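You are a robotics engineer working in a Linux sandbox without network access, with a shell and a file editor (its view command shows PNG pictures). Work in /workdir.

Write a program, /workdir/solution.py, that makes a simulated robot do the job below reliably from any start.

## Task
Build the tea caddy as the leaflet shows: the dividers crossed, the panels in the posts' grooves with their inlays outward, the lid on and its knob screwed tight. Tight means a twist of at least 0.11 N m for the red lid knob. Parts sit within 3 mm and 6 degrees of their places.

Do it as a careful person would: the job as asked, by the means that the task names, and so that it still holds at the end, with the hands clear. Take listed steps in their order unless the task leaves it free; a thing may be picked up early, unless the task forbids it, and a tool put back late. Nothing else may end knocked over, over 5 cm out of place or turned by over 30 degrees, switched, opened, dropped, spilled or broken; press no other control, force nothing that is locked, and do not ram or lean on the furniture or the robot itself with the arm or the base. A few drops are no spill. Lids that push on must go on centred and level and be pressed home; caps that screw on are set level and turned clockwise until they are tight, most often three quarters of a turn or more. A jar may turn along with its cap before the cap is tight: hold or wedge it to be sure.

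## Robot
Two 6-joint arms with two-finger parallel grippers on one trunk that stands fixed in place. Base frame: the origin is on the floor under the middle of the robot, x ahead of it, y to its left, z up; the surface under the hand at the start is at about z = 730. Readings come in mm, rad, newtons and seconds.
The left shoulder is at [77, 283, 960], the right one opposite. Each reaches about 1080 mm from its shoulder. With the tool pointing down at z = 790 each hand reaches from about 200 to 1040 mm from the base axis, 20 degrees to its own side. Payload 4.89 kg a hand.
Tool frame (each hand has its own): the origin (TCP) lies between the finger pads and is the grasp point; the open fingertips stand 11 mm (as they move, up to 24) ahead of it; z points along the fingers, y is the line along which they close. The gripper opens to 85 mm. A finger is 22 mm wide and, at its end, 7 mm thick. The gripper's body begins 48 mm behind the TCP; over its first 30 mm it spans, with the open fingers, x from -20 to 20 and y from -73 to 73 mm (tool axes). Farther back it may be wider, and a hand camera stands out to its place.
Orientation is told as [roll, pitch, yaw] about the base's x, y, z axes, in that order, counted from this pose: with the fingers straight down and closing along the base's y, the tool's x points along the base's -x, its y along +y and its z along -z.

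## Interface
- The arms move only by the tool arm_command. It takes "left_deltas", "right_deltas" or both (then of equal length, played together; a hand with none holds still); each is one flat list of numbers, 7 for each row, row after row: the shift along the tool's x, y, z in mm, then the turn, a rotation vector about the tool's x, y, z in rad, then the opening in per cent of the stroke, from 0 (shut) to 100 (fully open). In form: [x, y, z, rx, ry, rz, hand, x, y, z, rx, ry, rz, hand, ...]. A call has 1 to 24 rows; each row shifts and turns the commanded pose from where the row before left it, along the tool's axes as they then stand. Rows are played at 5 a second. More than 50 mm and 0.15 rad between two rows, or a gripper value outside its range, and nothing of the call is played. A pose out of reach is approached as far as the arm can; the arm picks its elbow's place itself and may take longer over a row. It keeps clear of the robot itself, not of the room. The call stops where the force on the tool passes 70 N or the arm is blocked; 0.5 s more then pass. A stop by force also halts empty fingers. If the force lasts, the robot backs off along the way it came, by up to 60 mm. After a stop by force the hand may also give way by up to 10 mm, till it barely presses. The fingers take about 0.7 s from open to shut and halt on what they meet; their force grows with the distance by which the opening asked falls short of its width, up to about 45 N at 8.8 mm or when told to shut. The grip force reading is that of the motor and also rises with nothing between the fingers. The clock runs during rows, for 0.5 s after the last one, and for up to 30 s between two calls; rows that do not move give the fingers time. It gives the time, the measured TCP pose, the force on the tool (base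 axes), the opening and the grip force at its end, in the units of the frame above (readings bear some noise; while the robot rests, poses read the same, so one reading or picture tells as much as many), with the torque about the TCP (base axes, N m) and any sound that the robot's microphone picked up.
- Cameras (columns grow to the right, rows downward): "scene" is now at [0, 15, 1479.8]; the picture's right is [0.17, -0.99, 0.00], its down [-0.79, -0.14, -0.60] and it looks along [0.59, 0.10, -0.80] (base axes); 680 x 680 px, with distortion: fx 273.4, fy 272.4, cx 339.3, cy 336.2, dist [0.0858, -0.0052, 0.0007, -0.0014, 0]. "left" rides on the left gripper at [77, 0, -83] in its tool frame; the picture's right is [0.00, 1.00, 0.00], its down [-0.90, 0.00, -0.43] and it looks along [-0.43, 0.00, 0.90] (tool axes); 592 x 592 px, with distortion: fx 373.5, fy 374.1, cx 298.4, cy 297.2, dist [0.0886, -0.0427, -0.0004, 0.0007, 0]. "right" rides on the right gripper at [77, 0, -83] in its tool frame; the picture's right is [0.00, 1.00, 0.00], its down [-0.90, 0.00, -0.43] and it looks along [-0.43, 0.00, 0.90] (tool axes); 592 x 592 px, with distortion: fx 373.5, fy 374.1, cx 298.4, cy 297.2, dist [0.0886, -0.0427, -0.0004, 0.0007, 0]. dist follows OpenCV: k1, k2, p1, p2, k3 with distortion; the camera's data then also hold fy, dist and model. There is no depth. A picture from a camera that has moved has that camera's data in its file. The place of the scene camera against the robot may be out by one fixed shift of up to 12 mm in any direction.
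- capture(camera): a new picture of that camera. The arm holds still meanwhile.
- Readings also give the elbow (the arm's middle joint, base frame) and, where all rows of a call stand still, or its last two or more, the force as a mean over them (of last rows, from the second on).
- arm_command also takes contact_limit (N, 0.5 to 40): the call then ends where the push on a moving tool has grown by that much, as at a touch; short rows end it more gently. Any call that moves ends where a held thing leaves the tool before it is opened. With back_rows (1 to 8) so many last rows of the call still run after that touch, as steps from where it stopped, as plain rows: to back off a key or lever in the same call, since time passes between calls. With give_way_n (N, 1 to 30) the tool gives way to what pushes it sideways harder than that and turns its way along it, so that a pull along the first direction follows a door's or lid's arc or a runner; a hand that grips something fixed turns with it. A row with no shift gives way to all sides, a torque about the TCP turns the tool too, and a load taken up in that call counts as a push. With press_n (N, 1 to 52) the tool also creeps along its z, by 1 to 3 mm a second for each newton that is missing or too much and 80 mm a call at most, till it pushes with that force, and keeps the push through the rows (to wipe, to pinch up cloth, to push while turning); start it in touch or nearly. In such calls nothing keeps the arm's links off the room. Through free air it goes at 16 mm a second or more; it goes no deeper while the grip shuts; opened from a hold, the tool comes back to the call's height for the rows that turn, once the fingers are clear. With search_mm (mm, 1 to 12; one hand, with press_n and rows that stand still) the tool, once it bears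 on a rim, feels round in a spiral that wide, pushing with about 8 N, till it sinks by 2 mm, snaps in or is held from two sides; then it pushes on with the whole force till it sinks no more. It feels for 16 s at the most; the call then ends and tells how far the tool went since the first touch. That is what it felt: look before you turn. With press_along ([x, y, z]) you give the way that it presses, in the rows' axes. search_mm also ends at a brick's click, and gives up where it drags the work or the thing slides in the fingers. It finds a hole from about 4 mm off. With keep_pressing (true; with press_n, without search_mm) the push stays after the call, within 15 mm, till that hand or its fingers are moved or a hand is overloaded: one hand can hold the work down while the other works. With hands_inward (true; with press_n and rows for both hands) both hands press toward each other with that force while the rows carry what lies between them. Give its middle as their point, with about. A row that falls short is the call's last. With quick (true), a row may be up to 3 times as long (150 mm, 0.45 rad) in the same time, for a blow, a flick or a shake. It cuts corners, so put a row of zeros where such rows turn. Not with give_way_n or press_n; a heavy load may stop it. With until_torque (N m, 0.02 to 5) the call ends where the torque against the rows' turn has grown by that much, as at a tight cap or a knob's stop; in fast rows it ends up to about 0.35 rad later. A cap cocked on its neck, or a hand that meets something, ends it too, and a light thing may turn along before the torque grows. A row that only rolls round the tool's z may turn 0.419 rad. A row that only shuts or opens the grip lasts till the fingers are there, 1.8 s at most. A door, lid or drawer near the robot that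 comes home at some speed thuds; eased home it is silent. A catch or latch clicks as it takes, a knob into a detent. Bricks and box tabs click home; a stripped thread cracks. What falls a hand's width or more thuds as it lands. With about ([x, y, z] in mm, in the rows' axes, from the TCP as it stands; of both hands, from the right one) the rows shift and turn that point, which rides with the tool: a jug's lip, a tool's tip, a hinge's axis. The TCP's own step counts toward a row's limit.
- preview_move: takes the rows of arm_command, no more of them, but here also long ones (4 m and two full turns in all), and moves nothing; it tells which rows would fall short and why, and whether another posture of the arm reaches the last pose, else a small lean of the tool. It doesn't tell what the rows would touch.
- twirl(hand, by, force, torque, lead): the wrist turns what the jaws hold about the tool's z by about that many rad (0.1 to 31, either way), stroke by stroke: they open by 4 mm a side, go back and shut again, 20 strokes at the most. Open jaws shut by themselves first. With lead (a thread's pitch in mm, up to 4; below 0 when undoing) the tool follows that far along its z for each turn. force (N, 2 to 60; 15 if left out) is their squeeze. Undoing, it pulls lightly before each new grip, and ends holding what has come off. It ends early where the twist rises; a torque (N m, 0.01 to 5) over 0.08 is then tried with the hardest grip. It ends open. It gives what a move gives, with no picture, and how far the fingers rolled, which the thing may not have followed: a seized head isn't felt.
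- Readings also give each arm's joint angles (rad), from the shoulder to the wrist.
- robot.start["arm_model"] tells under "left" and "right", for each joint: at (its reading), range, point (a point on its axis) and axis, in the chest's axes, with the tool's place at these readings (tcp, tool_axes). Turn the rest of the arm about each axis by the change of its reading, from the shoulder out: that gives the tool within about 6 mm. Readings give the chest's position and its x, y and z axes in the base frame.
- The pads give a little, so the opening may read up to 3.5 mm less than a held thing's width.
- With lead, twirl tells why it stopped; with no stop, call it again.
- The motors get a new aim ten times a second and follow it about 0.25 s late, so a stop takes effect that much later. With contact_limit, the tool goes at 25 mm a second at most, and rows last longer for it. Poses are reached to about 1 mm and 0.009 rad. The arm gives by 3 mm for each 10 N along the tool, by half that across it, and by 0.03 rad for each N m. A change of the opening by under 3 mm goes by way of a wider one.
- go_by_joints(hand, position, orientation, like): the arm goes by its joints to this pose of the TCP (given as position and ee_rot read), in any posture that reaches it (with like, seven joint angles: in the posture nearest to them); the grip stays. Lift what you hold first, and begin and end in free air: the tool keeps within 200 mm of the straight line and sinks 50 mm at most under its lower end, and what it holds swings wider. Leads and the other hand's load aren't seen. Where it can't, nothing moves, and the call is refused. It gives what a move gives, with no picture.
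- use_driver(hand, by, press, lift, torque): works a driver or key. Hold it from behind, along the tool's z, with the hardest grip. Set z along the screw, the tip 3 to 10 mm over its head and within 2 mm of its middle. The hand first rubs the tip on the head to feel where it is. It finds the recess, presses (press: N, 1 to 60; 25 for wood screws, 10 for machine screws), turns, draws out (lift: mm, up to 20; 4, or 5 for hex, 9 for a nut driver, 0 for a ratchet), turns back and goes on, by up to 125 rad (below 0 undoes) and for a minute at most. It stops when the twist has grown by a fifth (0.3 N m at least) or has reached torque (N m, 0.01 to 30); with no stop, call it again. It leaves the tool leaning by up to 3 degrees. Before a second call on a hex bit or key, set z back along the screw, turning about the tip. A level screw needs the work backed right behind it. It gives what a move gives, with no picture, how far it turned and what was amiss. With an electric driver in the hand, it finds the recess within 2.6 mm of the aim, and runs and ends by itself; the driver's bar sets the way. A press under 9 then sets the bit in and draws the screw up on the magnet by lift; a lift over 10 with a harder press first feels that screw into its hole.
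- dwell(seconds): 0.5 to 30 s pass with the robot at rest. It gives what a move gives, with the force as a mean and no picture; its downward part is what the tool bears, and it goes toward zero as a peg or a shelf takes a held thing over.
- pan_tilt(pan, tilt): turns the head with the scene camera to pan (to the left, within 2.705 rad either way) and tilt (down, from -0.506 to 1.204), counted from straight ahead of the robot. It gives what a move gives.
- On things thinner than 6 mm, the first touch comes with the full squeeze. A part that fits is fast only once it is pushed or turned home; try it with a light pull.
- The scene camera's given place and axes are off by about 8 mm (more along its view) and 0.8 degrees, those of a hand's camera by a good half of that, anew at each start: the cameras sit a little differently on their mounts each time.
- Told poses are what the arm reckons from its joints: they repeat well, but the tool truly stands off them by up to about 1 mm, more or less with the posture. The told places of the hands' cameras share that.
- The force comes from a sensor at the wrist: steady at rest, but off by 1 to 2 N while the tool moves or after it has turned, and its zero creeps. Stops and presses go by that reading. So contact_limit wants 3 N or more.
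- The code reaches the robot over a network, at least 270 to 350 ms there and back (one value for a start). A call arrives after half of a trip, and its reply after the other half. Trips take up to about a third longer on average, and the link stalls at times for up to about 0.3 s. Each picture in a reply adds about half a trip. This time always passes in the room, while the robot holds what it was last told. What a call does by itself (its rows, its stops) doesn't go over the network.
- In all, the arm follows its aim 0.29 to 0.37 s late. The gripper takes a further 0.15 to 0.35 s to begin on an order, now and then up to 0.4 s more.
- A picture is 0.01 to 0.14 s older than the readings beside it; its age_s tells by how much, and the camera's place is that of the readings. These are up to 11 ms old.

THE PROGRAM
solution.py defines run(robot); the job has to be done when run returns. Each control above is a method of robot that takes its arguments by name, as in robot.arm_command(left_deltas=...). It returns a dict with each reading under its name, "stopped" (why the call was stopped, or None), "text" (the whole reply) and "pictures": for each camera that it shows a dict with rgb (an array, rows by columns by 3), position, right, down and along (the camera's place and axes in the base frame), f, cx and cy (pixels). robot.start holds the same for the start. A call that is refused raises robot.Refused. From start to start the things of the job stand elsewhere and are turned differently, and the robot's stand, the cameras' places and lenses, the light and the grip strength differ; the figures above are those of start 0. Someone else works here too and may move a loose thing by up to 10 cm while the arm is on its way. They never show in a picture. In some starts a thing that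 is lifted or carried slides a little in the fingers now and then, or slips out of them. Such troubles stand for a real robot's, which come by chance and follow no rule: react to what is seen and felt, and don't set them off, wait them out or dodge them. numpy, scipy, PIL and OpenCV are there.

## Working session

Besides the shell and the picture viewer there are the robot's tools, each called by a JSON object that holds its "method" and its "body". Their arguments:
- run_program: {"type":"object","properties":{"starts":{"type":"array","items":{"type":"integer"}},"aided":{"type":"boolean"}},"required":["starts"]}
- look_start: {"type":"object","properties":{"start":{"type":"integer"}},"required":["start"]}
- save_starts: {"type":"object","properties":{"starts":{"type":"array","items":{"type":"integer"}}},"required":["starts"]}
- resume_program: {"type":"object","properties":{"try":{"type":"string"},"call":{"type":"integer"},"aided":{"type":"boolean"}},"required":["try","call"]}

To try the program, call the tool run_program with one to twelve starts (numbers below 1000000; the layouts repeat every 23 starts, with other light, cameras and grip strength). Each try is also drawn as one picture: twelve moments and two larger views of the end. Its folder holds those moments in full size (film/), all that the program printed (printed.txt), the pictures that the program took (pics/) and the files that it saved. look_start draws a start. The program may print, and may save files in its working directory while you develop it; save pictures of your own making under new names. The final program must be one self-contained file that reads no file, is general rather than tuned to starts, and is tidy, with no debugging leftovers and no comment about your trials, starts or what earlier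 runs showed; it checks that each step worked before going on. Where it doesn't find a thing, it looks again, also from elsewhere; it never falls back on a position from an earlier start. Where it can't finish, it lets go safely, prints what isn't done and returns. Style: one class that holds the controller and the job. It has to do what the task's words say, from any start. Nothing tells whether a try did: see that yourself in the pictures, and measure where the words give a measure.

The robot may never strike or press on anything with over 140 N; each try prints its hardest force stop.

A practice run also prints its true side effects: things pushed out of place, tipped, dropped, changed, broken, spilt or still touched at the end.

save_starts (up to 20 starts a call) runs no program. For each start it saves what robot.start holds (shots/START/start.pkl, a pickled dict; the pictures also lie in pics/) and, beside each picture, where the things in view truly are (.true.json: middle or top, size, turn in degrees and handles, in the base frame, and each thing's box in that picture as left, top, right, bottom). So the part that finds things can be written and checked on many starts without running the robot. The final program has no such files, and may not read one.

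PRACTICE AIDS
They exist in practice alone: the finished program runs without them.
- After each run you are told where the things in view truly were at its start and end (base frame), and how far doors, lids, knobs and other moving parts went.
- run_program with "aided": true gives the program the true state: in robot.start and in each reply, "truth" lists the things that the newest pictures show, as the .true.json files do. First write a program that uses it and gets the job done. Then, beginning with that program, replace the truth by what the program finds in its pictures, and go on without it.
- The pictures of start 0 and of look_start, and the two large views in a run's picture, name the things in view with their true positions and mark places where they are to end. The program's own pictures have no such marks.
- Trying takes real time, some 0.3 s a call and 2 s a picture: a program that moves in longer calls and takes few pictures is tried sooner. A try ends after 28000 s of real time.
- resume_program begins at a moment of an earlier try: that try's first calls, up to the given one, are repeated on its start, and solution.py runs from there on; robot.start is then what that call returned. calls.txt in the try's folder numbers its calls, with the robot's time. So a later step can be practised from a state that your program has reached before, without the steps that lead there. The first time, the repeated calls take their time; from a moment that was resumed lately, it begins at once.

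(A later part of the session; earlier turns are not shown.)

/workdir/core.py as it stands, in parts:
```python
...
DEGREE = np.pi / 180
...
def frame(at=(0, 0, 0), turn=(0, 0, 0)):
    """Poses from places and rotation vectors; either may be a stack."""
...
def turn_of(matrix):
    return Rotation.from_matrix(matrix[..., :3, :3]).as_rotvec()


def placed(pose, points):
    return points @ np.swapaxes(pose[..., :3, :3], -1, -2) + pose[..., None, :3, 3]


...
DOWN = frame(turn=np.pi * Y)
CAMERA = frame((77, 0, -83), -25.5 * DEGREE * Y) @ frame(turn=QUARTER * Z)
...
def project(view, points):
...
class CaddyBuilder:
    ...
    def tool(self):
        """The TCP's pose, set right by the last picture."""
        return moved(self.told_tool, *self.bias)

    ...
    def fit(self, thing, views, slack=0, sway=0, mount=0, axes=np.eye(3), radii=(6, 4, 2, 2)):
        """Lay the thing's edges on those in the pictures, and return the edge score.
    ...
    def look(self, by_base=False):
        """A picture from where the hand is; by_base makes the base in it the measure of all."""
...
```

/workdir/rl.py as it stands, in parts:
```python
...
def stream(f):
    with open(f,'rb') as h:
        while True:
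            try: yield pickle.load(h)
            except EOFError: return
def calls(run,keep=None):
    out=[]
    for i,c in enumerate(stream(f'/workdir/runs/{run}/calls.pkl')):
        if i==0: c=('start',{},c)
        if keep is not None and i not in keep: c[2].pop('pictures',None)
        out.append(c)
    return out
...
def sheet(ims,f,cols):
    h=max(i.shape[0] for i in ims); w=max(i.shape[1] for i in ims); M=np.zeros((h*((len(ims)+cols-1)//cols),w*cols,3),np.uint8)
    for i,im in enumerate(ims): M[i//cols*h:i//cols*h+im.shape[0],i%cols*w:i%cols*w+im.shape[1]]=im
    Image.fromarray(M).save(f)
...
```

```bash
cd /workdir; ls; cat mk.sh lg.sh rl.py; ls runs | tail -20; ls runs/012_start15 | head -20
```

```text
cal008.pkl
cal1.npy
cal2.npy
colours.pkl
core.py
dev.py
exp.py
lg.sh
lib.py
m.py
m1.png
m2.png
m3.png
mk.sh
mock.py
mont.py
pics
rl.py
runs
shots
solution.py
src
src_v1
start0
t1.py
t2.py
t3.py
t4.py
t5.py
t6.py
t7.py
t8.py
tab.py
vis.py
#!/bin/bash
cd /workdir/src; cat a_geo.py b_models.py c_pic.py d0_class.py d_eyes.py e_look.py f_plan.py g_job.py > ../core.py
cd ..; if [ "$1" = final ]; then cp core.py solution.py; else cat core.py src/z_dbg.py > solution.py; fi
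#!/bin/bash
# lg.sh run from to
awk -v a=$2 -v b=$3 '{ if (match($0,/#[0-9]+/)) n=substr($0,RSTART+1,RLENGTH-1)+0; if (n>=a && n<=b) print }' runs/$1/log.txt | sed -E "s/ cpu[0-9]+//; s/ t[0-9]+ / /; s/\{'contact_limit': ([0-9]+)\}/L\1/; s/stopped in row ([0-9]+) .{12,14} the force on the tool changed by[ a-z]* (held|tool)/TOUCH\1 \2/; s/ gap [0-9.]+ (TOUCH|held)/ \1/; s/  +/ /g; s/\[ /[/g; s/ \]/]/g" | cut -c1-${4:-170}
import pickle,sys,os
import numpy as np,cv2
from PIL import Image
def stream(f):
    with open(f,'rb') as h:
        while True:
            try: yield pickle.load(h)
            except EOFError: return
def calls(run,keep=None):
    out=[]
    for i,c in enumerate(stream(f'/workdir/runs/{run}/calls.pkl')):
        if i==0: c=('start',{},c)
        if keep is not None and i not in keep: c[2].pop('pictures',None)
        out.append(c)
    return out
def pic(c): return list(c[2]['pictures'].values())[0]
def sheet(ims,f,cols):
    h=max(i.shape[0] for i in ims); w=max(i.shape[1] for i in ims); M=np.zeros((h*((len(ims)+cols-1)//cols),w*cols,3),np.uint8)
    for i,im in enumerate(ims): M[i//cols*h:i//cols*h+im.shape[0],i%cols*w:i%cols*w+im.shape[1]]=im
    Image.fromarray(M).save(f)
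def tile(rgb,U,size,label,full=False,gain=1.5,B=None):
    if full or U is None or not len(U): c=np.array([296,296]); r=296
    else: c=(U.min(0)+U.max(0))/2; r=np.ptp(U,axis=0).max()/2+25
    s=size/(2*r); M=np.array([[-s,0,size/2+s*c[0]],[0,-s,size/2+s*c[1]]]); im=cv2.warpAffine(cv2.convertScaleAbs(rgb,alpha=gain),M,(size,size),flags=cv2.INTER_CUBIC)
    for P,col in((B,(255,0,255)),(U,(0,255,255))):
        if P is not None:
            for u in P@M[:,:2].T+M[:,2]: cv2.circle(im,tuple(np.round(u).astype(int)),1 if s>1.5 else 0,col,-1)
    cv2.putText(im,label,(4,14),0,.5,(255,255,0),1); return im
if __name__=='__main__':
    size,cols=int(sys.argv[1]),int(sys.argv[2]); ims=[]
    for a in sys.argv[3:]:
        run,ns=a.split(':'); ns=ns.split(','); C=calls(run,{int(n.rstrip('f')) for n in ns}); F={}
        for f in stream(f'/workdir/runs/{run}/fits.pkl'):
            for n,kind,U,B in f: F[n]=U,B
        for n in ns:
            k=int(n.rstrip('f')); U,B=F.get(k,(None,None)); ims.append(tile(pic(C[k])['rgb'],U,size,run[4:]+' '+n,n[-1]=='f',B=B))
    sheet(ims,'/workdir/m1.png',cols)
010_start1
010_start4
011_start0
011_start1
011_start10
011_start11
011_start13
011_start14
011_start15
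011_start2
011_start21
011_start3
011_start6
011_start7
012_start0
012_start10
012_start15
012_start21
012_start4
012_start7
calls.pkl
calls.txt
film
film.png
fits.pkl
log.txt
pics
printed.txt
solution.py
state.pkl
```

```bash
cd /workdir; ./lg.sh 012_start15 0 245 190
```

```text
#13 calib [703.89 229.57 755.] [-0. -0. -135.18] [-1.2 -7.08 -4.97 0.16 -1.49 6.69] sway [0.09 0.04 0.15 0.42 0.53 0.21]
#31 calib [703.89 229.58 755.14] [-0. -0. -135.03] [-1.39 -6.73 -5.13 1.36 -0.87 4.12] sway [0.15 0.09 0.23 0.47 0.72 0.25]
 #31 recognise lid 1 [390.01 32.88 1.08] [0.02 0.07 -129.52] up [-0. -0. 1.] seen True TRUTH d [0.2 -0.3 0.2] yaw -85.0 tilt 0
 #31 recognise panel 2 [-184.72 70.61 12.31] [0.52 0.02 -0.16] up [-0. 0.01 1.] seen True TRUTH d [-0.5 0.2 0.5] yaw -135.0 tilt 0
 #31 recognise panel 1 [-185.65 3.25 11.68] [0.45 0.07 -0.3] up [-0. 0.01 1.] seen True TRUTH d [0.5 0.5 -0.2] yaw -135.0 tilt 0
 #31 recognise panel 2 [-185.04 -65.01 11.34] [-0.02 -0.02 -0.] up [0. -0. 1.] seen True TRUTH d [0.8 -0.6 -0.5] yaw -135.0 tilt 0
 #31 recognise panel 2 [-184.76 138.79 12.01] [0.65 -0.06 -0.12] up [0. 0.01 1.] seen True TRUTH d [-0.3 -0. 0.1] yaw -135.0 tilt 0
 #31 recognise divider 2 [-324.67 2.87 3.77] [-0.1 -0.09 0.07] up [0. -0. 1.] seen True TRUTH d [-0.4 0. -0.1] yaw -135.0 tilt 0
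 #31 recognise divider 2 [-324.64 70.8 4.05] [-179.93 -0.05 0.] up [-0. -0. -1.] seen True TRUTH d [-0.4 -0.1 0.2] yaw -135.0 tilt 180
 #31 recognise divider 2 [-324.75 138.91 3.83] [-179.51 0.17 -0.16] up [0. -0.01 -1.] seen True TRUTH d [-0.2 -0.2 -0.] yaw -135.0 tilt 180
 #31 recognise divider 2 [-324.78 -65.02 3.62] [0.16 -0.07 0.07] up [0. 0. 1.] seen True TRUTH d [0.7 -0.9 -0.2] yaw -135.0 tilt 0
 #31 recognise post 1 [256.95 125.04 17.01] [0.04 0.47 -2.79] up [-0.01 0. 1.] seen True TRUTH d [0.5 -0.5 0.2] yaw -138.0 tilt 0
 #31 recognise post 1 [198.95 -34.03 17.19] [0.17 0.19 29.81] up [-0. 0. 1.] seen True TRUTH d [0.1 0. 0.3] yaw -105.0 tilt 0
 #31 recognise post 1 [-218.98 237. 7.95] [0.79 -0.55 128.24] up [0.01 -0. 1.] seen True TRUTH d [0.3 -0.3 0.1] yaw -6.0 tilt 0
 #31 recognise post 1 [198.09 91.16 17.04] [0.27 0.14 45.38] up [-0. 0.01 1.] seen True TRUTH d [0.2 0.1 0.2] yaw -89.0 tilt 0
 #31 recognise knob 3 [224.69 -131.31 -10.3] [-1.93 0.51 30.78] up [-0.02 -0.03 1.] seen True TRUTH d [0.1 -0.3 -0.2] yaw -156.0 tilt 0
#31 stock: missing [] leaflet [146.88 291.89]
#31 == a lower divider
 #31 pick divider [-324.78 -65.02 3.62] [0.16 -0.07 0.07] final w 5.0 tcp [0. 0. 26.] lean 0>0 roll 30>51 reach 724>581
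 #33 track divider [-0.07 0.12 -0.01] [-0.13 0.03 -0.14] seen True n 163 q 0.38 TRUTH d [0.8 -0.9 -0.3] yaw -135.0 tilt 0
 #35 play 11 L7 F [0.2, -0.4, 0.2] gap 19.2 tool [0.07 0.07 0.2] [0. -0. -0.]
 #36 gap 4.8
 #39 sway [0.27 -0.1 -0.29 -0.83 -1.36 -0.63]
 #39 track divider [0.09 0.07 -0.14] [-0.01 -0.08 -0.02] seen True n 144 q 0.39 TRUTH d [0.4 -0.4 0.1] yaw -135.0 tilt 0
 #40 align 1 [-0.25 -0.16 74.94] [0.49 -0.34 0.11] foot [-0.13 0.01] aim [0. 0.]
 #41 play 14 L7 F [-0.7, -0.4, 0.3] gap 4.8 held [-0.04 0.62 9.74] [0.49 -0.34 0.11]
 #42 sway [-0.13 0.31 -0.3 0.84 -0.06 0.48]
 #42 track divider [0.07 0.17 -0.17] [0. 0.01 -0.02] seen True n 146 q 0.43 TRUTH d [-0. -0.5 0.9] yaw -135.0 tilt 0
 #45 align 3 [-0.36 0.41 7.97] [0.11 -0.69 0.08] foot [-0.12 0.45] aim [0. 0.]
 #46 play 6 L4 F [1.1, -0.7, 0.7] gap 4.8 held [0.06 0.27 1.47] [0.11 -0.69 0.08]
 #47 play 6 L5 F [-0.7, -0.6, 0.2] TOUCH5 held [-0.1 0.41 0.36] [0.11 -0.35 0.08]
 #47 seated [-0.1 0.41 0.36] [0.11 -0.35 0.08]
 #51 sway [-0.14 -0.04 -0.15 -0.88 0.53 0.53]
 #51 track divider [-0.41 0.02 0.03] [0.16 0.14 -0.23] seen True n 182 q 0.47 TRUTH d [0.6 -0.6 0.2] yaw -135.0 tilt 0
 #51 check [-0.41 0.02 0.03] [0.16 0.14 -0.23] True
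#51 == a lower divider
 #51 pick divider [-324.67 2.87 3.77] [-0.1 -0.09 0.07] final w 5.0 tcp [0. -0. 26.] lean 0>0 roll 34>49 reach 770>547
 #53 track divider [-0.1 0.1 -0.02] [0.01 0.1 -0.06] seen True n 164 q 0.39 TRUTH d [-0.3 0. -0.1] yaw -135.0 tilt 0
 #55 play 10 L7 F [0.7, -0.2, 0.7] gap 18.4 tool [0.14 -0. -0.6] [-0. 0. 0.]
 #56 gap 4.8
 #59 sway [0.06 -0.12 -0.27 -1.48 -0.88 0.17]
 #59 track divider [0.59 0.04 0.22] [0.01 -0.05 0.04] seen True n 140 q 0.43 TRUTH d [0.3 -0.6 -0.2] yaw -135.0 tilt 0
 #60 align 1 [-0.16 -0.35 72.28] [0.62 -0.18 0.09] foot [-0.1 -0.13] aim [-0. -0.]
 #61 play 13 L7 F [-0.4, -0.3, 0.2] gap 4.8 held [0.6 -0.92 10.28] [0.62 -0.3 0.09]
 #62 sway [-0.18 -0.14 -0.48 -0.13 -0.15 -0.24]
 #62 track divider [0.56 0.05 0.21] [0.03 -0.04 0.07] seen True n 140 q 0.44 TRUTH d [0.6 -0.6 -0.] yaw -135.0 tilt 1
 #63 align 1 [-0.11 0.05 8.06] [-0.81 -0.03 0.15] foot [-0.1 -0.23] aim [-0. -0.]
 #64 play 7 L4 F [0.0, -0.6, 1.1] gap 4.8 held [-0.23 -0.02 0.46] [-0.81 0.09 0.15]
 #65 play 5 L5 F [1.0, 0.6, -0.1] TOUCH5 held [-0.23 -0.02 0.36] [-0.81 0.09 0.15]
 #65 seated [-0.23 -0.02 0.36] [-0.81 0.09 0.15]
 #69 sway [-0.36 -0.15 -0.42 -0.33 0.05 0.48]
 #69 track divider [-0.13 0.18 -0.03] [0.35 0.04 0.03] seen True n 197 q 0.48 TRUTH d [0.7 -0. 0.1] yaw -135.0 tilt 0
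 #69 check [-0.13 0.18 -0.03] [0.35 0.04 0.03] True
#69 == an upper divider
 #69 pick divider [-324.64 70.8 4.05] [-179.93 -0.05 0.] final w 5.0 tcp [2. 0. -26.] lean 8>8 roll 38>-43 reach 793>543
 #71 track divider [-0.25 -0.17 0.11] [0.01 0.04 0.15] seen True n 158 q 0.39 TRUTH d [-0.1 0. 0.1] yaw -135.0 tilt 180
 #73 play 11 L7 F [0.6, -0.2, -0.5] gap 19.2 tool [0.84 -0.36 0.39] [0. -0. 0.]
 #74 gap 4.8
 #77 sway [0.1 0.03 -0.35 -0.4 0.2 0.15]
 #77 track divider [0.02 0.08 -0.12] [-0.05 0.04 -0.] seen True n 93 q 0.37 TRUTH d [-0.1 -0.4 -0.1] yaw 135.0 tilt 180
 #78 align 1 [-0.28 -0.11 -74.62] [-0.29 -0.14 -0.1] foot [-0.33 -0.01] aim [0. -0.]
 #79 play 6 L7 F [0.7, 0.4, 0.2] gap 4.8 held [-0.28 -0.25 -45.02] [-0.29 -0.14 -0.1]
 #80 sway [-0.02 0.26 -0.52 -0.05 0.67 0.47]
 #80 track divider [0.01 0.13 -0.04] [-0.03 0.07 0.03] seen True n 94 q 0.39 TRUTH d [0.2 -0.3 0.2] yaw 135.0 tilt 180
 #83 align 3 [-0.28 0.18 -42.9] [-0.12 -0.09 -0.07] foot [-0.31 0.22] aim [0. 0.22]
 #84 play 12 L4 F [0.2, 0.7, -0.5] gap 4.8 held [-0.21 0.11 -22.8] [-0.12 -0.09 -0.07]
 #84 align 0 [-0.21 0.11 -22.8] [-0.12 -0.09 -0.07] foot [-0.24 0.15] aim [0. 0.22]
 #85 play 11 L4 F [-0.1, -0.3, 0.4] TOUCH7 held [-0.14 0.46 -19.6] [-0.12 -0.09 -0.07]
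 #87 sway [0.25 0.37 -0.47 -0.11 -0.77 -0.55]
 #87 track divider [-0. 0.17 -0.08] [-0.01 0.05 -0.] seen True n 93 q 0.43 TRUTH d [0.8 -0. -0.1] yaw 135.0 tilt 180
 #90 align 3 [0.13 0.52 -22.69] [-0.02 -0.13 -0.51] foot [0.08 0.53] aim [0. 0.72]
 #91 play 11 L4 F [-1.1, -0.3, 1.2] TOUCH7 held [-0.01 0.81 -19.79] [-0.02 -0.13 -0.51]
 #93 align 1 [-0.36 -0.43 -22.58] [-0.3 0.22 0.02] foot [-0.28 -0.32] aim [-0. -0.28]
 #94 play 11 L4 F [0.2, 0.5, 0.5] gap 4.8 held [-0.22 -0.57 -7.28] [-0.3 0.22 0.02]
 #96 align 2 [0.42 0.02 -7.31] [0.27 -0.58 0.04] foot [0.21 -0.07] aim [0. -0.]
 #97 play 6 L4 F [0.0, -0.2, -0.1] gap 4.8 held [-0.22 -0.33 -1.51] [0.27 -0.58 0.04]
 #98 play 6 L5 F [0.1, 0.0, 0.2] TOUCH6 held [-0.21 -0.07 0.01] [0.33 -0.24 0.05]
 #98 seated [-0.21 -0.07 0.01] [0.33 -0.24 0.05]
 #102 sway [0.26 -0.02 -0.05 -0.29 -1.1 -0.37]
 #102 track divider [-0.35 -0.13 -0.12] [0.3 -0.13 -0.21] seen True n 107 q 0.44 TRUTH d [0.5 -0.3 0.3] yaw 135.0 tilt 180
 #102 check [-0.35 -0.13 -0.12] [0.3 -0.13 -0.21] True
#102 == an upper divider
 #102 pick divider [-324.75 138.91 3.83] [-179.51 0.17 -0.16] REST [160. 38. 4.] [155.9 -89.97 -0.] w 5.0 tcp [21. -0. -25.] lean 22>23 roll 43>4 reach 795>430
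 #104 track divider [-0.38 -0.23 0.03] [-0.06 -0.14 0.1] seen True n 167 q 0.36 TRUTH d [0.2 -0.1 -0.1] yaw -135.0 tilt 180
 #106 play 11 L7 F [0.5, 0.0, 0.5] gap 19.6 tool [0.1 -0.78 -0.69] [0. -0. -0.]
 #107 gap 4.8
 #110 track divider [4.91 -0.12 -2.36] [0. 1.15 -0.01] seen True SHIFT n 92 q 0.36 TRUTH d [-3.7 0.7 9.5] yaw 165.0 tilt 174
 #111 align 1 [-0.26 0.24 -89.] [0.28 0.46 -0.25] foot [-0.1 0.14] aim [0. 0.]
 #112 play 17 L7 F [-1.7, 0.9, 4.9] gap 4.8 held [0.12 -0.13 -11.27] [0.27 -0.11 -0.25]
 #113 track divider [5.42 -0.16 2.9] [-0.05 5.41 -0.08] seen True SHIFT n 27 q 0.32 TRUTH d [-10. 2.2 5.7] yaw 165.0 tilt 177
 #115 align 2 [-0.04 0.19 -3.38] [0.51 0.14 0.25] foot [0.01 0.01] aim [0. 0.]
 #116 play 8 L5 F [0.0, 0.3, 1.3] TOUCH4 held [-0.51 0.21 -3.36] [0.41 -0.21 0.25]
 #117 play 8 L8 F [0.1, -0.6, 1.0] TOUCH5 held [-0.51 0.21 -3.36] [0.41 -0.21 0.25]
 #118 play 8 L12 F [0.4, -0.5, 1.0] TOUCH8 held [-0.56 0.1 -3.47] [0.41 -0.27 0.31]
 #118 MISHAP Mishap('the divider does not reach its seat')
 #121 track divider [0.41 -0.1 -2.42] [0.01 5.52 0.02] seen True SHIFT n 92 q 0.37 TRUTH d [-10.2 2.7 6.5] yaw 165.0 tilt 180
 #122 align 1 [-0.6 0.34 -96.15] [-0.27 0.34 0.2] foot [-0.48 0.43] aim [0. 0.]
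 #123 play 18 L7 F [0.3, 1.0, 4.3] gap 4.8 held [-0.55 0.53 -10.55] [-0.27 0.34 0.2]
 #124 track divider [0.11 -0.01 0.1] [0.04 0.12 0.05] seen True n 92 q 0.34 TRUTH d [-11.1 2.7 6.3] yaw 165.0 tilt 175
 #126 align 2 [-1.05 -0.08 -5.83] [0.13 -1.31 0.05] foot [-1.5 -0.13] aim [0. 0.]
 #127 play 10 L5 F [1.0, -0.1, 1.3] TOUCH6 held [0.04 -0.21 -6.11] [-0.15 -1.25 -0.15]
 #128 play 10 L8 F [0.1, 0.5, 1.6] TOUCH6 held [1.02 -0.62 -6.16] [-0.2 -1.08 -0.24]
 #129 play 10 L12 F [0.4, 0.4, 1.9] TOUCH8 held [1.18 -0.82 -6.16] [-0.11 -1.08 -0.18]
 #129 MISHAP Mishap('the divider does not reach its seat')
 #132 track divider [-8.2 0.42 3.38] [0. -1.41 -0.07] seen True SHIFT n 88 q 0.47 TRUTH d [-0.4 0.9 2.9] yaw 135.0 tilt 179
 #133 align 1 [0.51 0.21 -92.83] [0.38 0.87 -0.16] foot [0.81 0.08] aim [0. 0.]
 #134 play 17 L7 F [0.0, 0.2, -0.4] gap 4.8 held [0.01 0.14 -9.43] [0.38 0.87 -0.16]
 #135 track divider [0.01 -0.03 -0.01] [-0.03 0.03 0.04] seen True n 87 q 0.43 TRUTH d [-0.7 0.8 3.5] yaw 135.0 tilt 176
 #137 align 2 [-0.33 -0.27 -4.7] [0.18 -0.44 -0.11] foot [-0.49 -0.33] aim [0. 0.]
 #138 play 9 L5 F [0.4, 0.2, 0.8] TOUCH7 held [0.22 -0.32 -2.08] [-0.01 -0.16 -0.12]
 #139 play 7 L8 F [0.7, -0.5, 1.7] TOUCH7 held [0.27 -0.39 -2.03] [0.08 -0.04 -0.06]
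 #140 play 7 L12 F [0.0, -0.5, 1.4] TOUCH7 held [0.21 -0.36 -2.16] [-0.25 0.13 -0.11]
 #140 seated [0.21 -0.36 -2.16] [-0.25 0.13 -0.11]
 #147 recognise divider 2 [360.13 259.95 -5.24] [127.39 -126.99 -0.21] up [-0. 0. -1.] seen True TRUTH d [-0.1 0.1 -0.1] yaw 135.0 tilt 180
 #147 pick divider [360.13 259.95 -5.24] [127.39 -126.99 -0.21] final w 5.0 tcp [0. 0. -26.] lean 0>0 roll -6>-39 reach 742>555
 #149 track divider [0.17 -0.13 0.02] [0.05 0.01 0.02] seen True n 92 q 0.33 TRUTH d [-0.4 0.2 -0.1] yaw 135.0 tilt 180
 #151 play 12 L7 F [-0.3, -0.6, 0.5] gap 19.2 tool [-0.14 0.71 0.7] [-0. 0. -0.]
 #152 gap 4.8
 #155 sway [0.08 0.36 -0.41 -0.53 -0.15 0.35]
 #155 track divider [0.14 0.11 -0.01] [0.01 0.14 -0.02] seen True n 85 q 0.45 TRUTH d [0.3 -0.3 0.8] yaw 135.0 tilt 180
 #155 align 0 [-0.2 -0.42 -74.62] [-0.24 0.2 0.14] foot [-0.13 -0.33] aim [0. 0.]
 #156 play 6 L7 F [-0.1, 0.1, 0.5] gap 4.8 held [-0.64 -0.49 -45.32] [-0.25 0.31 0.15]
 #157 sway [0.28 0.09 -0.4 -0.23 -0.75 0.05]
 #157 track divider [0.14 0.16 -0.06] [0.02 0.12 -0.03] seen True n 85 q 0.46 TRUTH d [0.6 0.6 0.7] yaw 135.0 tilt 180
 #160 align 3 [-0.08 0.59 -42.77] [-0.52 0.57 0.13] foot [0.11 0.78] aim [0. -0.37]
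 #161 play 12 L4 F [-0.4, 0.0, 0.4] gap 4.8 held [-0.56 0.31 -23.17] [-0.52 0.46 0.13]
 #162 align 1 [-0.04 -0.67 -22.07] [-0.24 0.06 0.13] foot [-0.02 -0.59] aim [0. -0.37]
 #163 play 11 L4 F [-0.9, 0.5, 0.7] TOUCH5 held [0.1 -0.39 -19.87] [-0.24 0.06 0.13]
 #165 sway [0.06 0.3 -0.58 0.07 -0.1 0.23]
 #165 track divider [0.08 0.18 0.09] [0. 0.14 -0.01] seen True n 85 q 0.45 TRUTH d [0.8 -0.2 -0.] yaw 135.0 tilt 180
 #167 align 2 [0.22 0.19 -23.03] [0.63 -0.31 0.15] foot [0.11 -0.03] aim [0. 0.13]
 #168 play 11 L4 F [-0.6, -0.6, -0.2] TOUCH5 held [0.22 0.19 -20.23] [0.63 -0.31 0.15]
 #172 align 3 [0.15 -0.72 -22.33] [-0.17 0.78 0.15] foot [0.42 -0.65] aim [-0. -0.87]
 #173 play 10 L4 F [0.2, -0.1, 0.7] TOUCH6 held [-0.12 -0.86 -20.13] [-0.17 0.5 0.14]
 #174 align 0 [0.64 -0.43 -23.03] [-0.17 0.61 0.14] foot [0.85 -0.37] aim [0.6 -0.37]
 #175 play 11 L4 F [0.8, -0.3, 1.1] TOUCH7 held [0.52 -0.5 -19.93] [-0.17 0.5 0.14]
 #177 sway [0.49 0.37 -0.4 0.44 -2.14 -0.22]
 #177 track divider [0.08 0.15 0.01] [-0. 0.09 -0.01] seen True n 85 q 0.46 TRUTH d [0. 0.4 0.3] yaw 135.0 tilt 179
 #180 align 3 [0.19 -1.24 -22.41] [-0.16 0.58 0.17] foot [0.39 -1.18] aim [-0.6 -0.37]
 #181 play 10 L4 F [0.7, 0.3, 1.0] TOUCH6 held [-0.22 -1.03 -20.31] [-0.16 0.46 0.17]
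 #185 align 3 [0.61 0.73 -22.21] [0.01 -0.51 0.16] foot [0.43 0.72] aim [0.6 0.23]
 #186 play 10 L4 F [0.3, -0.6, 0.9] TOUCH6 held [0.47 0.73 -20.31] [0.01 -0.51 0.16]
 #188 align 1 [-0.76 -0.98 -22.41] [-0.28 -0.11 0.16] foot [-0.8 -0.88] aim [-0.6 -0.97]
 #189 play 11 L4 F [0.0, -0.4, 0.6] TOUCH5 held [-0.55 -0.91 -20.21] [-0.28 -0.11 0.16]
 #191 sway [0.38 0.15 -0.29 0.53 -0.76 -0.5]
 #191 track divider [0.1 0.14 0.03] [-0. 0.12 0.01] seen True n 87 q 0.45 TRUTH d [0.1 -0.2 0.1] yaw 135.0 tilt 180
 #194 align 3 [0.24 -1.06 -22.96] [0.2 0.24 0.17] foot [0.32 -1.13] aim [0.6 -0.97]
 #195 play 11 L4 F [0.6, 0.3, 1.4] TOUCH7 held [-0.12 -0.71 -19.86] [0.2 0.24 0.17]
 #198 align 2 [-0.72 0.11 -22.86] [-0.2 0.01 0.17] foot [-0.71 0.18] aim [-0.6 0.23]
 #199 play 11 L4 F [-0.6, -0.5, 0.8] TOUCH7 held [-0.51 0.04 -19.96] [-0.2 0.01 0.17]
 #201 align 1 [0.27 0.82 -22.86] [-0.2 0.01 0.17] foot [0.28 0.89] aim [0. 0.83]
 #202 play 11 L4 F [-0.2, 0.0, 1.0] TOUCH6 held [0.25 1.03 -20.06] [-0.2 0.13 0.17]
 #204 sway [0.11 0.22 -0.31 0.45 -0.1 0.]
 #204 track divider [0.09 0.11 0.1] [0. 0.16 -0.03] seen True n 85 q 0.47 TRUTH d [-0. -0.3 -0.] yaw 135.0 tilt 180
 #207 align 3 [0.01 -1.96 -22.52] [-0.58 0.43 0.14] foot [0.15 -1.75] aim [-0. -1.57]
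 #208 play 11 L4 F [0.0, -0.1, 1.1] TOUCH6 held [-0.35 -1.89 -19.92] [-0.58 0.43 0.14]
 #211 align 2 [1.54 -0.19 -22.62] [0.8 -0.55 0.14] foot [1.35 -0.47] aim [1.3 -0.37]
 #212 play 11 L4 F [1.2, -0.2, 0.8] TOUCH7 held [1.26 0.09 -19.82] [0.8 -0.55 0.14]
 #216 align 3 [-2.24 -0.58 -22.82] [0.11 -0.15 0.14] foot [-2.29 -0.61] aim [-1.3 -0.37]
 #217 play 11 L4 F [0.3, 0.0, 1.0] TOUCH7 held [-2.32 -0.29 -19.72] [0.11 -0.03 0.14]
 #219 sway [0.31 0.43 -0.38 0.99 -0.71 -0.12]
 #219 track divider [0.1 0.19 0.07] [0. 0.13 -0.02] seen True n 86 q 0.46 TRUTH d [0. 0.5 0.] yaw 135.0 tilt 180
 #219 MISHAP Mishap('the divider does not go in')
 #222 track divider [0.06 0.03 0.03] [0.03 0.05 -0.06] seen True n 86 q 0.44 TRUTH d [0.1 0.3 -0.2] yaw 150.0 tilt 180
 #223 align 1 [-0.32 0.16 -88.92] [0.38 0.58 -0.32] foot [-0.11 0.03] aim [-0. 0.]
 #224 play 17 L7 F [0.7, 1.0, 0.6] gap 4.8 held [0.6 -0.17 -9.02] [0.38 0.47 -0.32]
 #225 track divider [0.01 -0.01 0.06] [0.03 0.01 -0.05] seen True n 86 q 0.46 TRUTH d [0.2 -0.3 -0.3] yaw 150.0 tilt 179
 #227 align 2 [0.06 0.22 -4.42] [0.19 -0.15 0.08] foot [0.01 0.15] aim [-0. 0.]
 #228 play 9 L5 F [-0.1, -0.8, 0.7] TOUCH8 held [-0.3 0.19 0.38] [0.19 -0.15 0.08]
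 #228 seated [-0.3 0.19 0.38] [0.19 -0.15 0.08]
 #235 recognise divider 2 [160.18 38.15 3.83] [142.9 -109.45 0.04] up [0. -0. -1.] seen True TRUTH d [0.5 -0.6 -0.] yaw 150.0 tilt 180
 #235 pick divider [160.18 38.15 3.83] [142.9 -109.45 0.04] final w 5.0 tcp [0. 0. -26.] lean 0>0 roll -11>-39 reach 539>555
 #237 track divider [0.11 -0. 0.04] [0.19 0. 0.06] seen True n 147 q 0.43 TRUTH d [0.4 -0.6 -0.1] yaw 150.0 tilt 180
 #239 play 10 L7 F [-0.2, -0.1, -0.1] gap 19.2 tool [0.33 -0.65 -0.7] [-0. 0. 0.]
 #240 gap 4.8
 #242 MISHAP Mishap('the divider slipped out of the fingers')
```

```bash
cd /workdir; python3 rl.py 420 3 012_start15:104,110f,113f,121f,157,165; for s in 0 4 7 10 21; do echo "--- $s"; awk '/== an upper/{p=1} /== a post/{p=0} p' runs/012_start$s/log.txt | grep -E "L?'contact_limit': 4|MISHAP|==" | sed -E "s/ cpu[0-9]+//; s/ t[0-9]+ / /; s/\{'contact_limit': ([0-9]+)\}//; s/stopped in row ([0-9]+) .{12,14} the force on the tool changed by[ a-z]* (held|tool)/TOUCH/; s/F \[[^]]*\] gap [0-9.]+//; s/play [0-9]+//; s/  +/ /g; s/\[ /[/g; s/ \]/]/g" | cut -c1-70 | head -40; done
```

```text
--- 0
#67 == an upper divider
 #80 held [-0.61 0.08 -22.99] [-0.62 0.28 -0.19]
 #82 TOUCH [-0.03 -0.76 -20.] [-0.96 -0.01 -0.12]
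 #87 TOUCH [0.49 0.5 -19.94] [0.43 -0.26 -0.2]
 #92 TOUCH [-0.39 -1.1 -19.92] [-0.53 0.15 -0.21]
 #95 TOUCH [0.37 0.03 -19.72] [-0.53 0.26 -0.21]
 #100 TOUCH [-0.79 0.38 -19.79] [0.1 -0.05 -0.17]
 #103 TOUCH [0.7 -0.12 -19.99] [0.1 -0.05 -0.17]
 #108 TOUCH [0.2 -0.47 -19.79] [0.1 -0.05 -0.22]
 #112 TOUCH [0.46 -1.09 -19.39] [-0.67 0.14 -0.12]
 #115 TOUCH [-0.83 0.31 -19.68] [-0.33 0.43 -0.08]
 #120 TOUCH [0.46 1.04 -19.49] [-0.67 0.14 -0.12]
 #126 TOUCH [-0.2 -1.56 -19.88] [-0.67 0.17 -0.08]
 #129 TOUCH [1.17 -0.56 -19.9] [-0.38 -0.23 -0.04]
 #133 TOUCH [-1.19 -0.54 -20.08] [-0.72 0.17 -0.14]
 #135 MISHAP Mishap('the divider does not go in')
 #166 held [-0.7 -0.1 -22.74] [-0.37 -0.31 0.01]
 #169 held [0.45 0.64 -7.34] [0.32 -0.42 0.01]
 #173 held [-0.33 -0.07 -1.74] [0.32 0.32 -0.17]
#178 == an upper divider
 #213 held [0.25 0.35 -22.98] [0.8 -0.09 -0.05]
 #215 held [0.11 0.59 -8.07] [0.29 -0.38 -0.05]
 #219 held [0.08 0.3 -1.58] [0.46 0.31 -0.05]
--- 4
#69 == an upper divider
 #105 held [-0.19 -0.14 -22.66] [0.06 0.03 0.29]
 #106 held [-0.12 -0.22 -7.56] [0.06 0.03 0.29]
 #107 held [-0.19 -0.14 -0.96] [0.06 0.03 0.29]
#112 == an upper divider
 #145 held [-0.12 0.05 -23.26] [-0.07 -0.17 0.48]
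 #147 held [0.29 0.01 -7.56] [0.33 0.12 -0.04]
 #149 held [0.17 0.04 -0.56] [-0.07 -0.17 -0.03]
--- 7
#112 == an upper divider
 #146 held [-0.2 0.54 -22.48] [-0.53 0.39 0.7]
 #148 held [0.37 0.05 -8.08] [0.1 0.1 0.7]
 #151 held [0.27 0.16 -0.88] [-0.36 -0.13 0.07]
#156 == an upper divider
 #192 held [0.16 -0.34 -22.68] [0.24 0.15 0.13]
 #196 TOUCH [-0.05 0.72 -20.48] [0.76 -0.31 0.08]
 #202 held [0.28 0.79 -7.84] [-0.52 -0.26 0.05]
 #206 held [-0.02 0.1 -1.33] [0.11 0.6 -0.01]
--- 10
#71 == an upper divider
 #105 held [0.36 0.05 -21.64] [0.36 0.06 0.78]
 #108 TOUCH [-0.13 0.15 -19.94] [0.3 0.05 0.84]
 #112 held [-0.36 0.21 -7.01] [-0.28 0.18 0.78]
 #114 held [-0.29 0.28 -3.71] [0.01 0.19 -0.08]
#119 == an upper divider
 #133 MISHAP Mishap('the divider does not reach its seat')
 #160 held [-0.49 0.78 -23.43] [-0.61 -0.18 0.19]
 #164 held [0.09 1.17 -7.23] [-0.38 -0.01 0.19]
 #166 held [-0.27 -0.17 -1.13] [-0.38 -0.01 0.19]
--- 21
#69 == an upper divider
 #82 held [-0.44 -0.18 -22.48] [-0.48 -0.35 0.41]
 #84 held [-0.37 -0.25 -7.27] [-0.08 0.06 0.52]
 #86 held [-0.02 -0.5 -2.05] [-0.36 0.46 -0.09]
#93 == an upper divider
 #126 held [-0.31 -0.01 -22.65] [-0.04 -0.08 0.22]
 #128 held [0.12 0.36 -7.95] [0.24 -0.53 0.22]
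 #129 TOUCH [0.05 0.29 -3.15] [0.24 -0.53 0.22]
 #132 TOUCH [-0.17 0.47 -3.45] [0.47 -0.52 0.23]
 #136 held [-0.28 -0.68 -1.05] [-0.27 0.33 0.12]
```

View /workdir/m1.png

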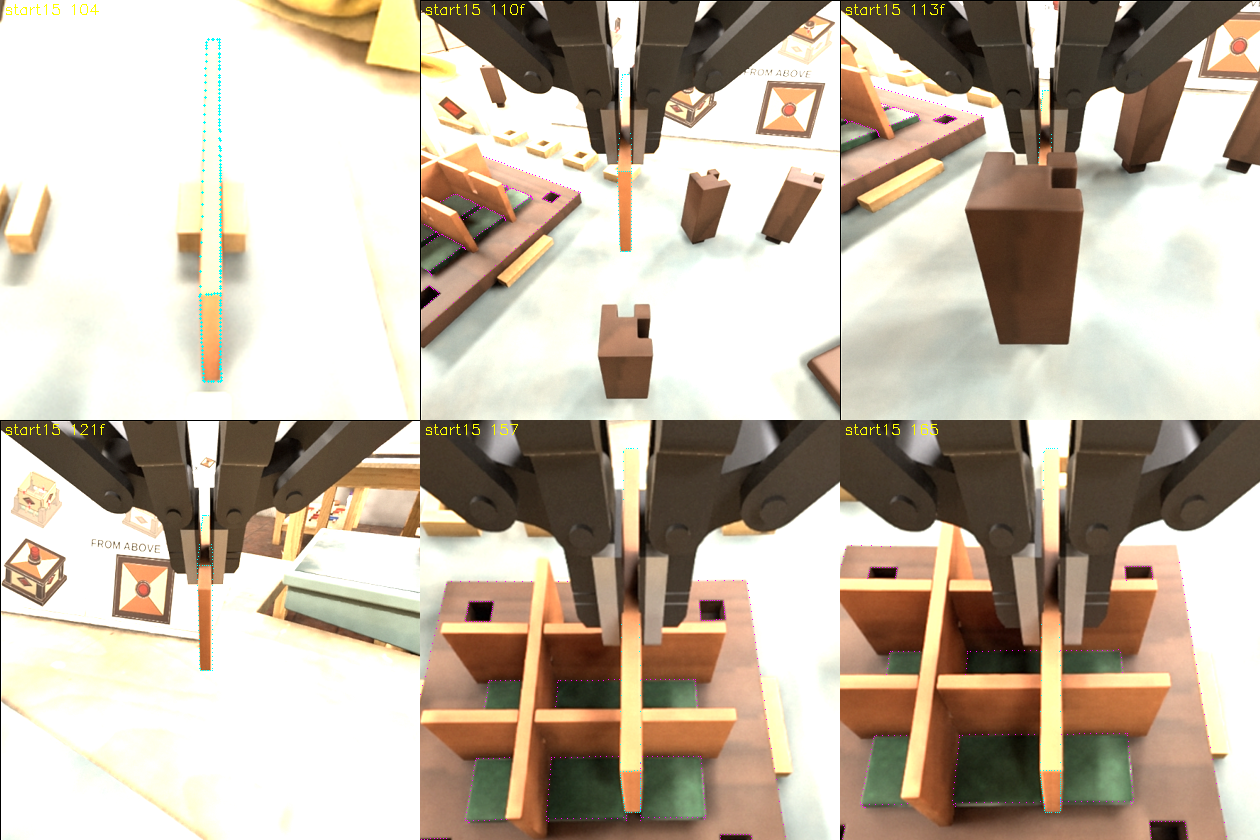

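```bash
cd /workdir; cat > rp.py <<'EOF'
import importlib, sys, types, numpy as np, cv2
cv2.setNumThreads(1)
np.set_printoptions(precision=2, suppress=True, linewidth=200)
import core as S
from rl import *
_cache={}
def load(run, keep=None):
    if run not in _cache or keep is not None:
        _cache[run]=(calls(run,keep), {s[0]:s for s in stream(f'/workdir/runs/{run}/state.pkl')})
    return _cache[run]
def replay(run,n,by_base=False,data=None):
    C,St=data or load(run,{n})
    _,side,mount,base,leaf,tint,parts=St[n][:7]
    k=n
    while 'left_position' not in C[k][2]: k-=1
    rb=types.SimpleNamespace(start=C[k][2], capture=lambda camera: C[n][2])
    b=S.CaddyBuilder(rb); b.side,b.mount,b.base.pose,b.leaflet.pose,b.board_tint=side,mount,base,leaf,tint
    for p,(kind,pose,held,fg,step) in zip(b.parts,parts):
        p.pose=pose; p.step=next((s for s in S.STEPS if s.name==step),None)
        if held: b.held=p; p.first_grip=p.grip=fg; p.width=b.gap
    v=b.look(by_base); v.n=n; b.truth=C[n][2].get('truth')
    return b,v
def rel(T,G):
    D=S.inv(G)@T; return '%s %s'%(D[:3,3].round(2),(S.turn_of(D)/S.DEGREE).round(2))
def rect(v,pose,xs,zs,y=0,s=12):
    X,Zz=np.meshgrid(np.arange(*xs,1/s),np.arange(zs[1],zs[0],-1/s))
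    P=S.placed(pose,np.stack([X,0*X+y,Zz],-1).reshape(-1,3)); U=S.project(v,P).reshape(*X.shape,2)
    return cv2.remap(v.image,U.astype(np.float32),None,cv2.INTER_CUBIC)
EOF
cat > t9.py <<'EOF'
from rp import *
ims=[]
for run,n in (('012_start0',77),('012_start0',85),('012_start4',102),('012_start15',80)):
    C,St=load(run,set(range(n-4,n+4)))
    n=min(St,key=lambda k:abs(k-n))
    b,v=replay(run,n,True,(C,St))
    for p in b.parts:
        if p.kind=='divider' and p.step:
            b.fit(p,[v],(1,0.3,0.1,0.02,0.002,0.005),axes=p.pose[:3,:3],radii=(4,2,2))
            print(run,n,rel(p.pose,b.base.pose))
            eye=S.placed(S.inv(p.pose),v.pose[None,:3,3])[0]
            im=rect(v,p.pose,(-60,60),(-5,24),2.5*np.sign(eye[1]),10)
            for x in (-55.5,-22,-16,16,22,55.5): im[::6,int((x+60)*10)]=(0,255,255)
            ims.append(im[:150] if 0 else im[20:170])
sheet(ims,'m1.png',1)
EOF
OMP_NUM_THREADS=1 python3 t9.py
```

```text
012_start0 78 [ -0.13 -18.86  19.98] [ 0.09  0.05 -0.32]
012_start0 78 [-0.36 18.98 19.95] [ 0.01 -0.07  0.15]
012_start0 84 [ -0.14 -18.96  20.  ] [ 0.11  0.05 -0.25]
012_start0 84 [-0.37 18.87 19.99] [ 0.05 -0.04  0.14]
012_start4 101 [ 0.12 19.06 19.83] [ 0.2   0.04 -0.22]
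012_start4 101 [ -0.19 -19.11  20.  ] [ 0.35  0.12 -0.07]
012_start15 80 [ -0.13 -18.97  19.96] [0.56 0.01 0.13]
012_start15 80 [-0.32 19.01 20.02] [ 0.52  0.12 -0.14]
```

View /workdir/m1.png

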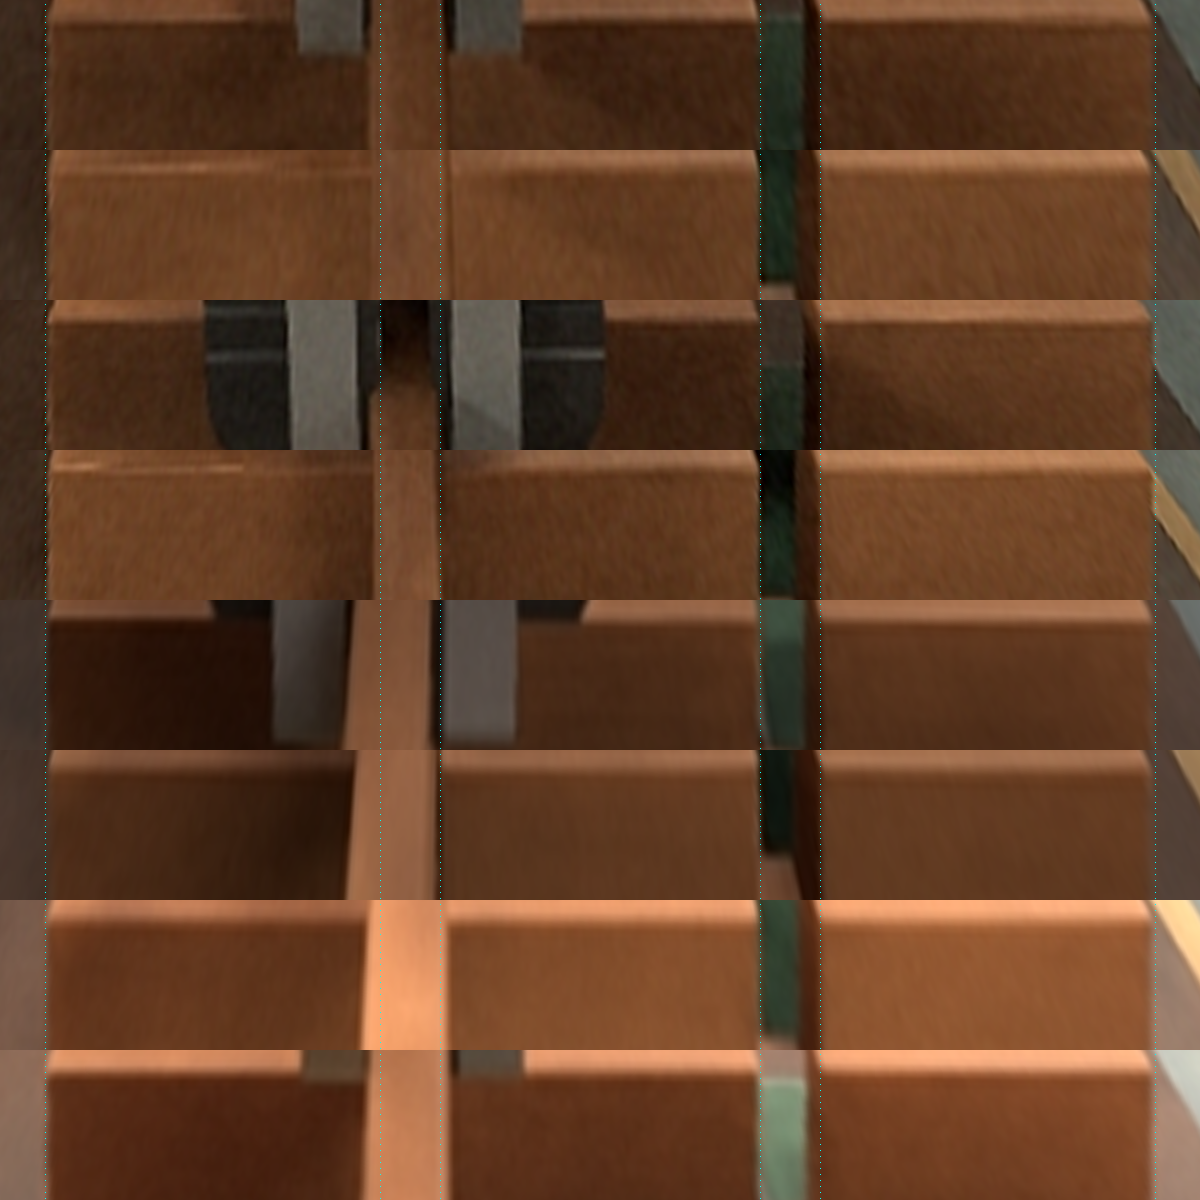

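```bash
cd /workdir; cat > t10.py <<'EOF'
from rp import *
from core import *
run=sys.argv[1]; a,b_=int(sys.argv[2]),int(sys.argv[3]); h='left'
C,St=load(run,set(range(a,b_)))
def told(r): return frame(r[h+'_position'],Rotation.from_euler('xyz',r[h+'_ee_rot']).as_rotvec())@DOWN
prev=None
for n in range(a,b_):
    name,k,r=C[n]
    if name=='capture':
        b,v=replay(run,n,True,(C,St)); print(n,'PIC told cam->tool',(v.told@inv(CAMERA))[:3,3],'seen',b.tool[:3,3], turn_of(b.tool@inv(DOWN))/DEGREE); continue
    T=told(r)
    if prev is not None:
        P=prev.copy()
        for row in np.reshape(k[h+'_deltas'],(-1,7)): P=P@frame(row[:3],row[3:6])
        print(n,'cmd',P[:3,3]-prev[:3,3],turn_of(P@inv(prev))/DEGREE,'got',T[:3,3],np.array(r[h+'_ee_rot'])/DEGREE,'STOP' if r['stopped'] else '')
    prev=T
EOF
OMP_NUM_THREADS=1 python3 t10.py 012_start15 154 200
```

```text
155 PIC told cam->tool [690.06 215.55 875.48] seen [690.23 215.44 876.04] [  0.27  -0.04 -45.19]
156 cmd [  0.03  -0.01 -29.  ] [-0. -0.  0.] got [689.9 215.2 846.3] [  0.29   0.11 -45.09] 
157 PIC told cam->tool [690.48 215.11 846.52] seen [690.56 215.29 846.93] [  0.21  -0.03 -45.18]
158 cmd [ 0.    0.01 -3.  ] [-0.   0.5  0. ] got [690.2 214.9 843.4] [ -0.11   0.29 -45.09] 
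159 cmd [-1.  1.  0.] [-0.5 -0.5 -0. ] got [688.8 216.1 843.3] [ -0.4    0.   -45.09] 
160 cmd [ 1. -1. -0.] [1. 0. 0.] got [690.2 215.9 843.5] [  0.63   0.52 -45.09] 
161 cmd [  0.01   0.04 -20.  ] [-0. -0.  0.] got [690.3 215.4 823.9] [  0.63   0.4  -45.09] 
162 cmd [-1.  0. -1.] [-0.5 -0.  -0. ] got [689.2 215.3 822.8] [  0.34   0.   -45.09] 
163 cmd [  0.     0.03 -15.  ] [-0.  0. -0.] got [689.3 215.6 820.6] [  0.34   0.   -45.09] STOP
164 cmd [-0.   -0.01  3.  ] [-0.  0. -0.] got [689.3 215.7 823.5] [  0.34   0.11 -45.09] 
165 PIC told cam->tool [689.66 215.51 823.71] seen [689.7  215.51 824.36] [  0.25  -0.02 -45.17]
166 cmd [1. 1. 0.] [-1.   0.5  0. ] got [690.1 216.9 823.6] [ -0.92  -0.11 -45.09] 
167 cmd [-0. -0.  0.] [ 0.  -0.5 -0. ] got [690.  216.8 823.7] [ -0.52  -0.4  -45.09] 
168 cmd [  0.01   0.03 -15.  ] [-0. -0. -0.] got [690.  216.8 820.9] [ -0.52  -0.4  -45.09] STOP
169 cmd [-0.   -0.01  3.  ] [-0. -0. -0.] got [690.1 216.9 823.6] [ -0.52  -0.4  -45.09] 
170 cmd [-1. -1. -0.] [ 0.5 -0.5 -0. ] got [689.  215.7 823.9] [ -0.11  -0.69 -45.09] 
171 cmd [ 0.  0. -1.] [0.5 0.  0. ] got [689.6 215.4 823. ] [  0.17  -0.29 -45.09] 
172 cmd [0. 0. 0.] [0.5 0.5 0. ] got [689.5 215.5 823. ] [  0.29   0.69 -45.09] 
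173 cmd [  0.01   0.03 -14.  ] [ 0. -0.  0.] got [689.5 215.3 820.8] [  0.29   0.4  -45.09] STOP
174 cmd [-0.   -0.01  3.  ] [ 0. -0. -0.] got [689.3 216.1 823.7] [  0.29   0.52 -45.09] 
175 cmd [  0.01   0.03 -15.  ] [-0. -0.  0.] got [689.3 216.  820.6] [  0.29   0.4  -45.09] STOP
176 cmd [-0.   -0.01  3.  ] [ 0. -0. -0.] got [689.3 215.8 823.6] [  0.29   0.52 -45.09] 
177 PIC told cam->tool [689.8  215.96 824.08] seen [690.01 215.96 824.53] [  0.39   0.39 -45.2 ]
178 cmd [ 0. -1. -1.] [ 0. -1. -0.] got [689.4 214.9 822.6] [  1.09  -0.11 -45.09] 
179 cmd [0. 0. 0.] [-0.5  0.5  0. ] got [689.7 214.7 822.8] [  0.4   -0.29 -45.09] 
180 cmd [0. 0. 0.] [0.5 0.5 0. ] got [688.7 214.8 822.9] [  0.29   0.52 -45.09] 
181 cmd [  0.02   0.03 -14.  ] [ 0. -0.  0.] got [689.1 214.7 820.8] [  0.29   0.4  -45.09] STOP
182 cmd [-0.   -0.01  3.  ] [ 0.  0. -0.] got [688.8 214.7 823.7] [  0.29   0.52 -45.09] 
183 cmd [-0.  2. -1.] [-1. -1. -0.] got [688.4 216.4 822.5] [  0.46  -1.03 -45.09] 
184 cmd [1. 0. 0.] [0.5 1.  0. ] got [690.  216.8 823. ] [  0.     0.   -45.09] 
185 cmd [-1. -0. -0.] [-0.5 -0.5 -0. ] got [689.5 216.9 822.7] [  0.11  -0.57 -45.09] 
186 cmd [  0.02   0.03 -14.  ] [ 0.  0. -0.] got [689.6 216.8 820.8] [  0.11  -0.57 -45.09] STOP
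187 cmd [-0.   -0.01  3.  ] [ 0.  0. -0.] got [689.  216.6 823.5] [  0.11  -0.57 -45.09] 
188 cmd [ 0.01 -2.   -1.  ] [0.5 0.  0. ] got [689.3 214.5 822.9] [  0.4   -0.17 -45.09] 
189 cmd [  0.02   0.03 -15.  ] [ 0.  0. -0.] got [689.2 214.7 820.7] [  0.4   -0.17 -45.09] STOP
190 cmd [-0.   -0.01  3.  ] [ 0.  0. -0.] got [689.4 214.7 823.7] [  0.4   -0.29 -45.09] 
191 PIC told cam->tool [689.7  214.4  824.14] seen [689.9  214.65 824.42] [  0.21  -0.33 -45.18]
192 cmd [-1.  1. -0.] [-0.  0. -0.] got [688.2 215.5 823.7] [  0.4   -0.17 -45.09] 
193 cmd [-0. -0.  0.] [ 0.  -0.5 -0. ] got [688.  215.5 823.6] [  0.8   -0.52 -45.09] 
194 cmd [1. 0. 0.] [-0.  1.  0.] got [689.1 215.5 823.7] [ -0.11   0.06 -45.09] 
195 cmd [  0.03   0.   -15.  ] [0. 0. 0.] got [689.6 215.5 820.6] [ -0.11   0.06 -45.09] STOP
196 cmd [-0.01 -0.    3.  ] [0. 0. 0.] got [689.4 215.5 823.7] [ -0.11   0.06 -45.09] 
197 cmd [1. 0. 0.] [ 0.5 -0.5  0. ] got [690.4 215.7 823.7] [  0.63   0.17 -45.09] 
198 cmd [0. 0. 0.] [-0.5 -0.  -0. ] got [690.4 215.6 823.6] [  0.29  -0.17 -45.09] 
199 cmd [  0.03   0.   -15.  ] [-0.  0.  0.] got [690.2 215.7 820.7] [  0.29  -0.17 -45.09] STOP
```

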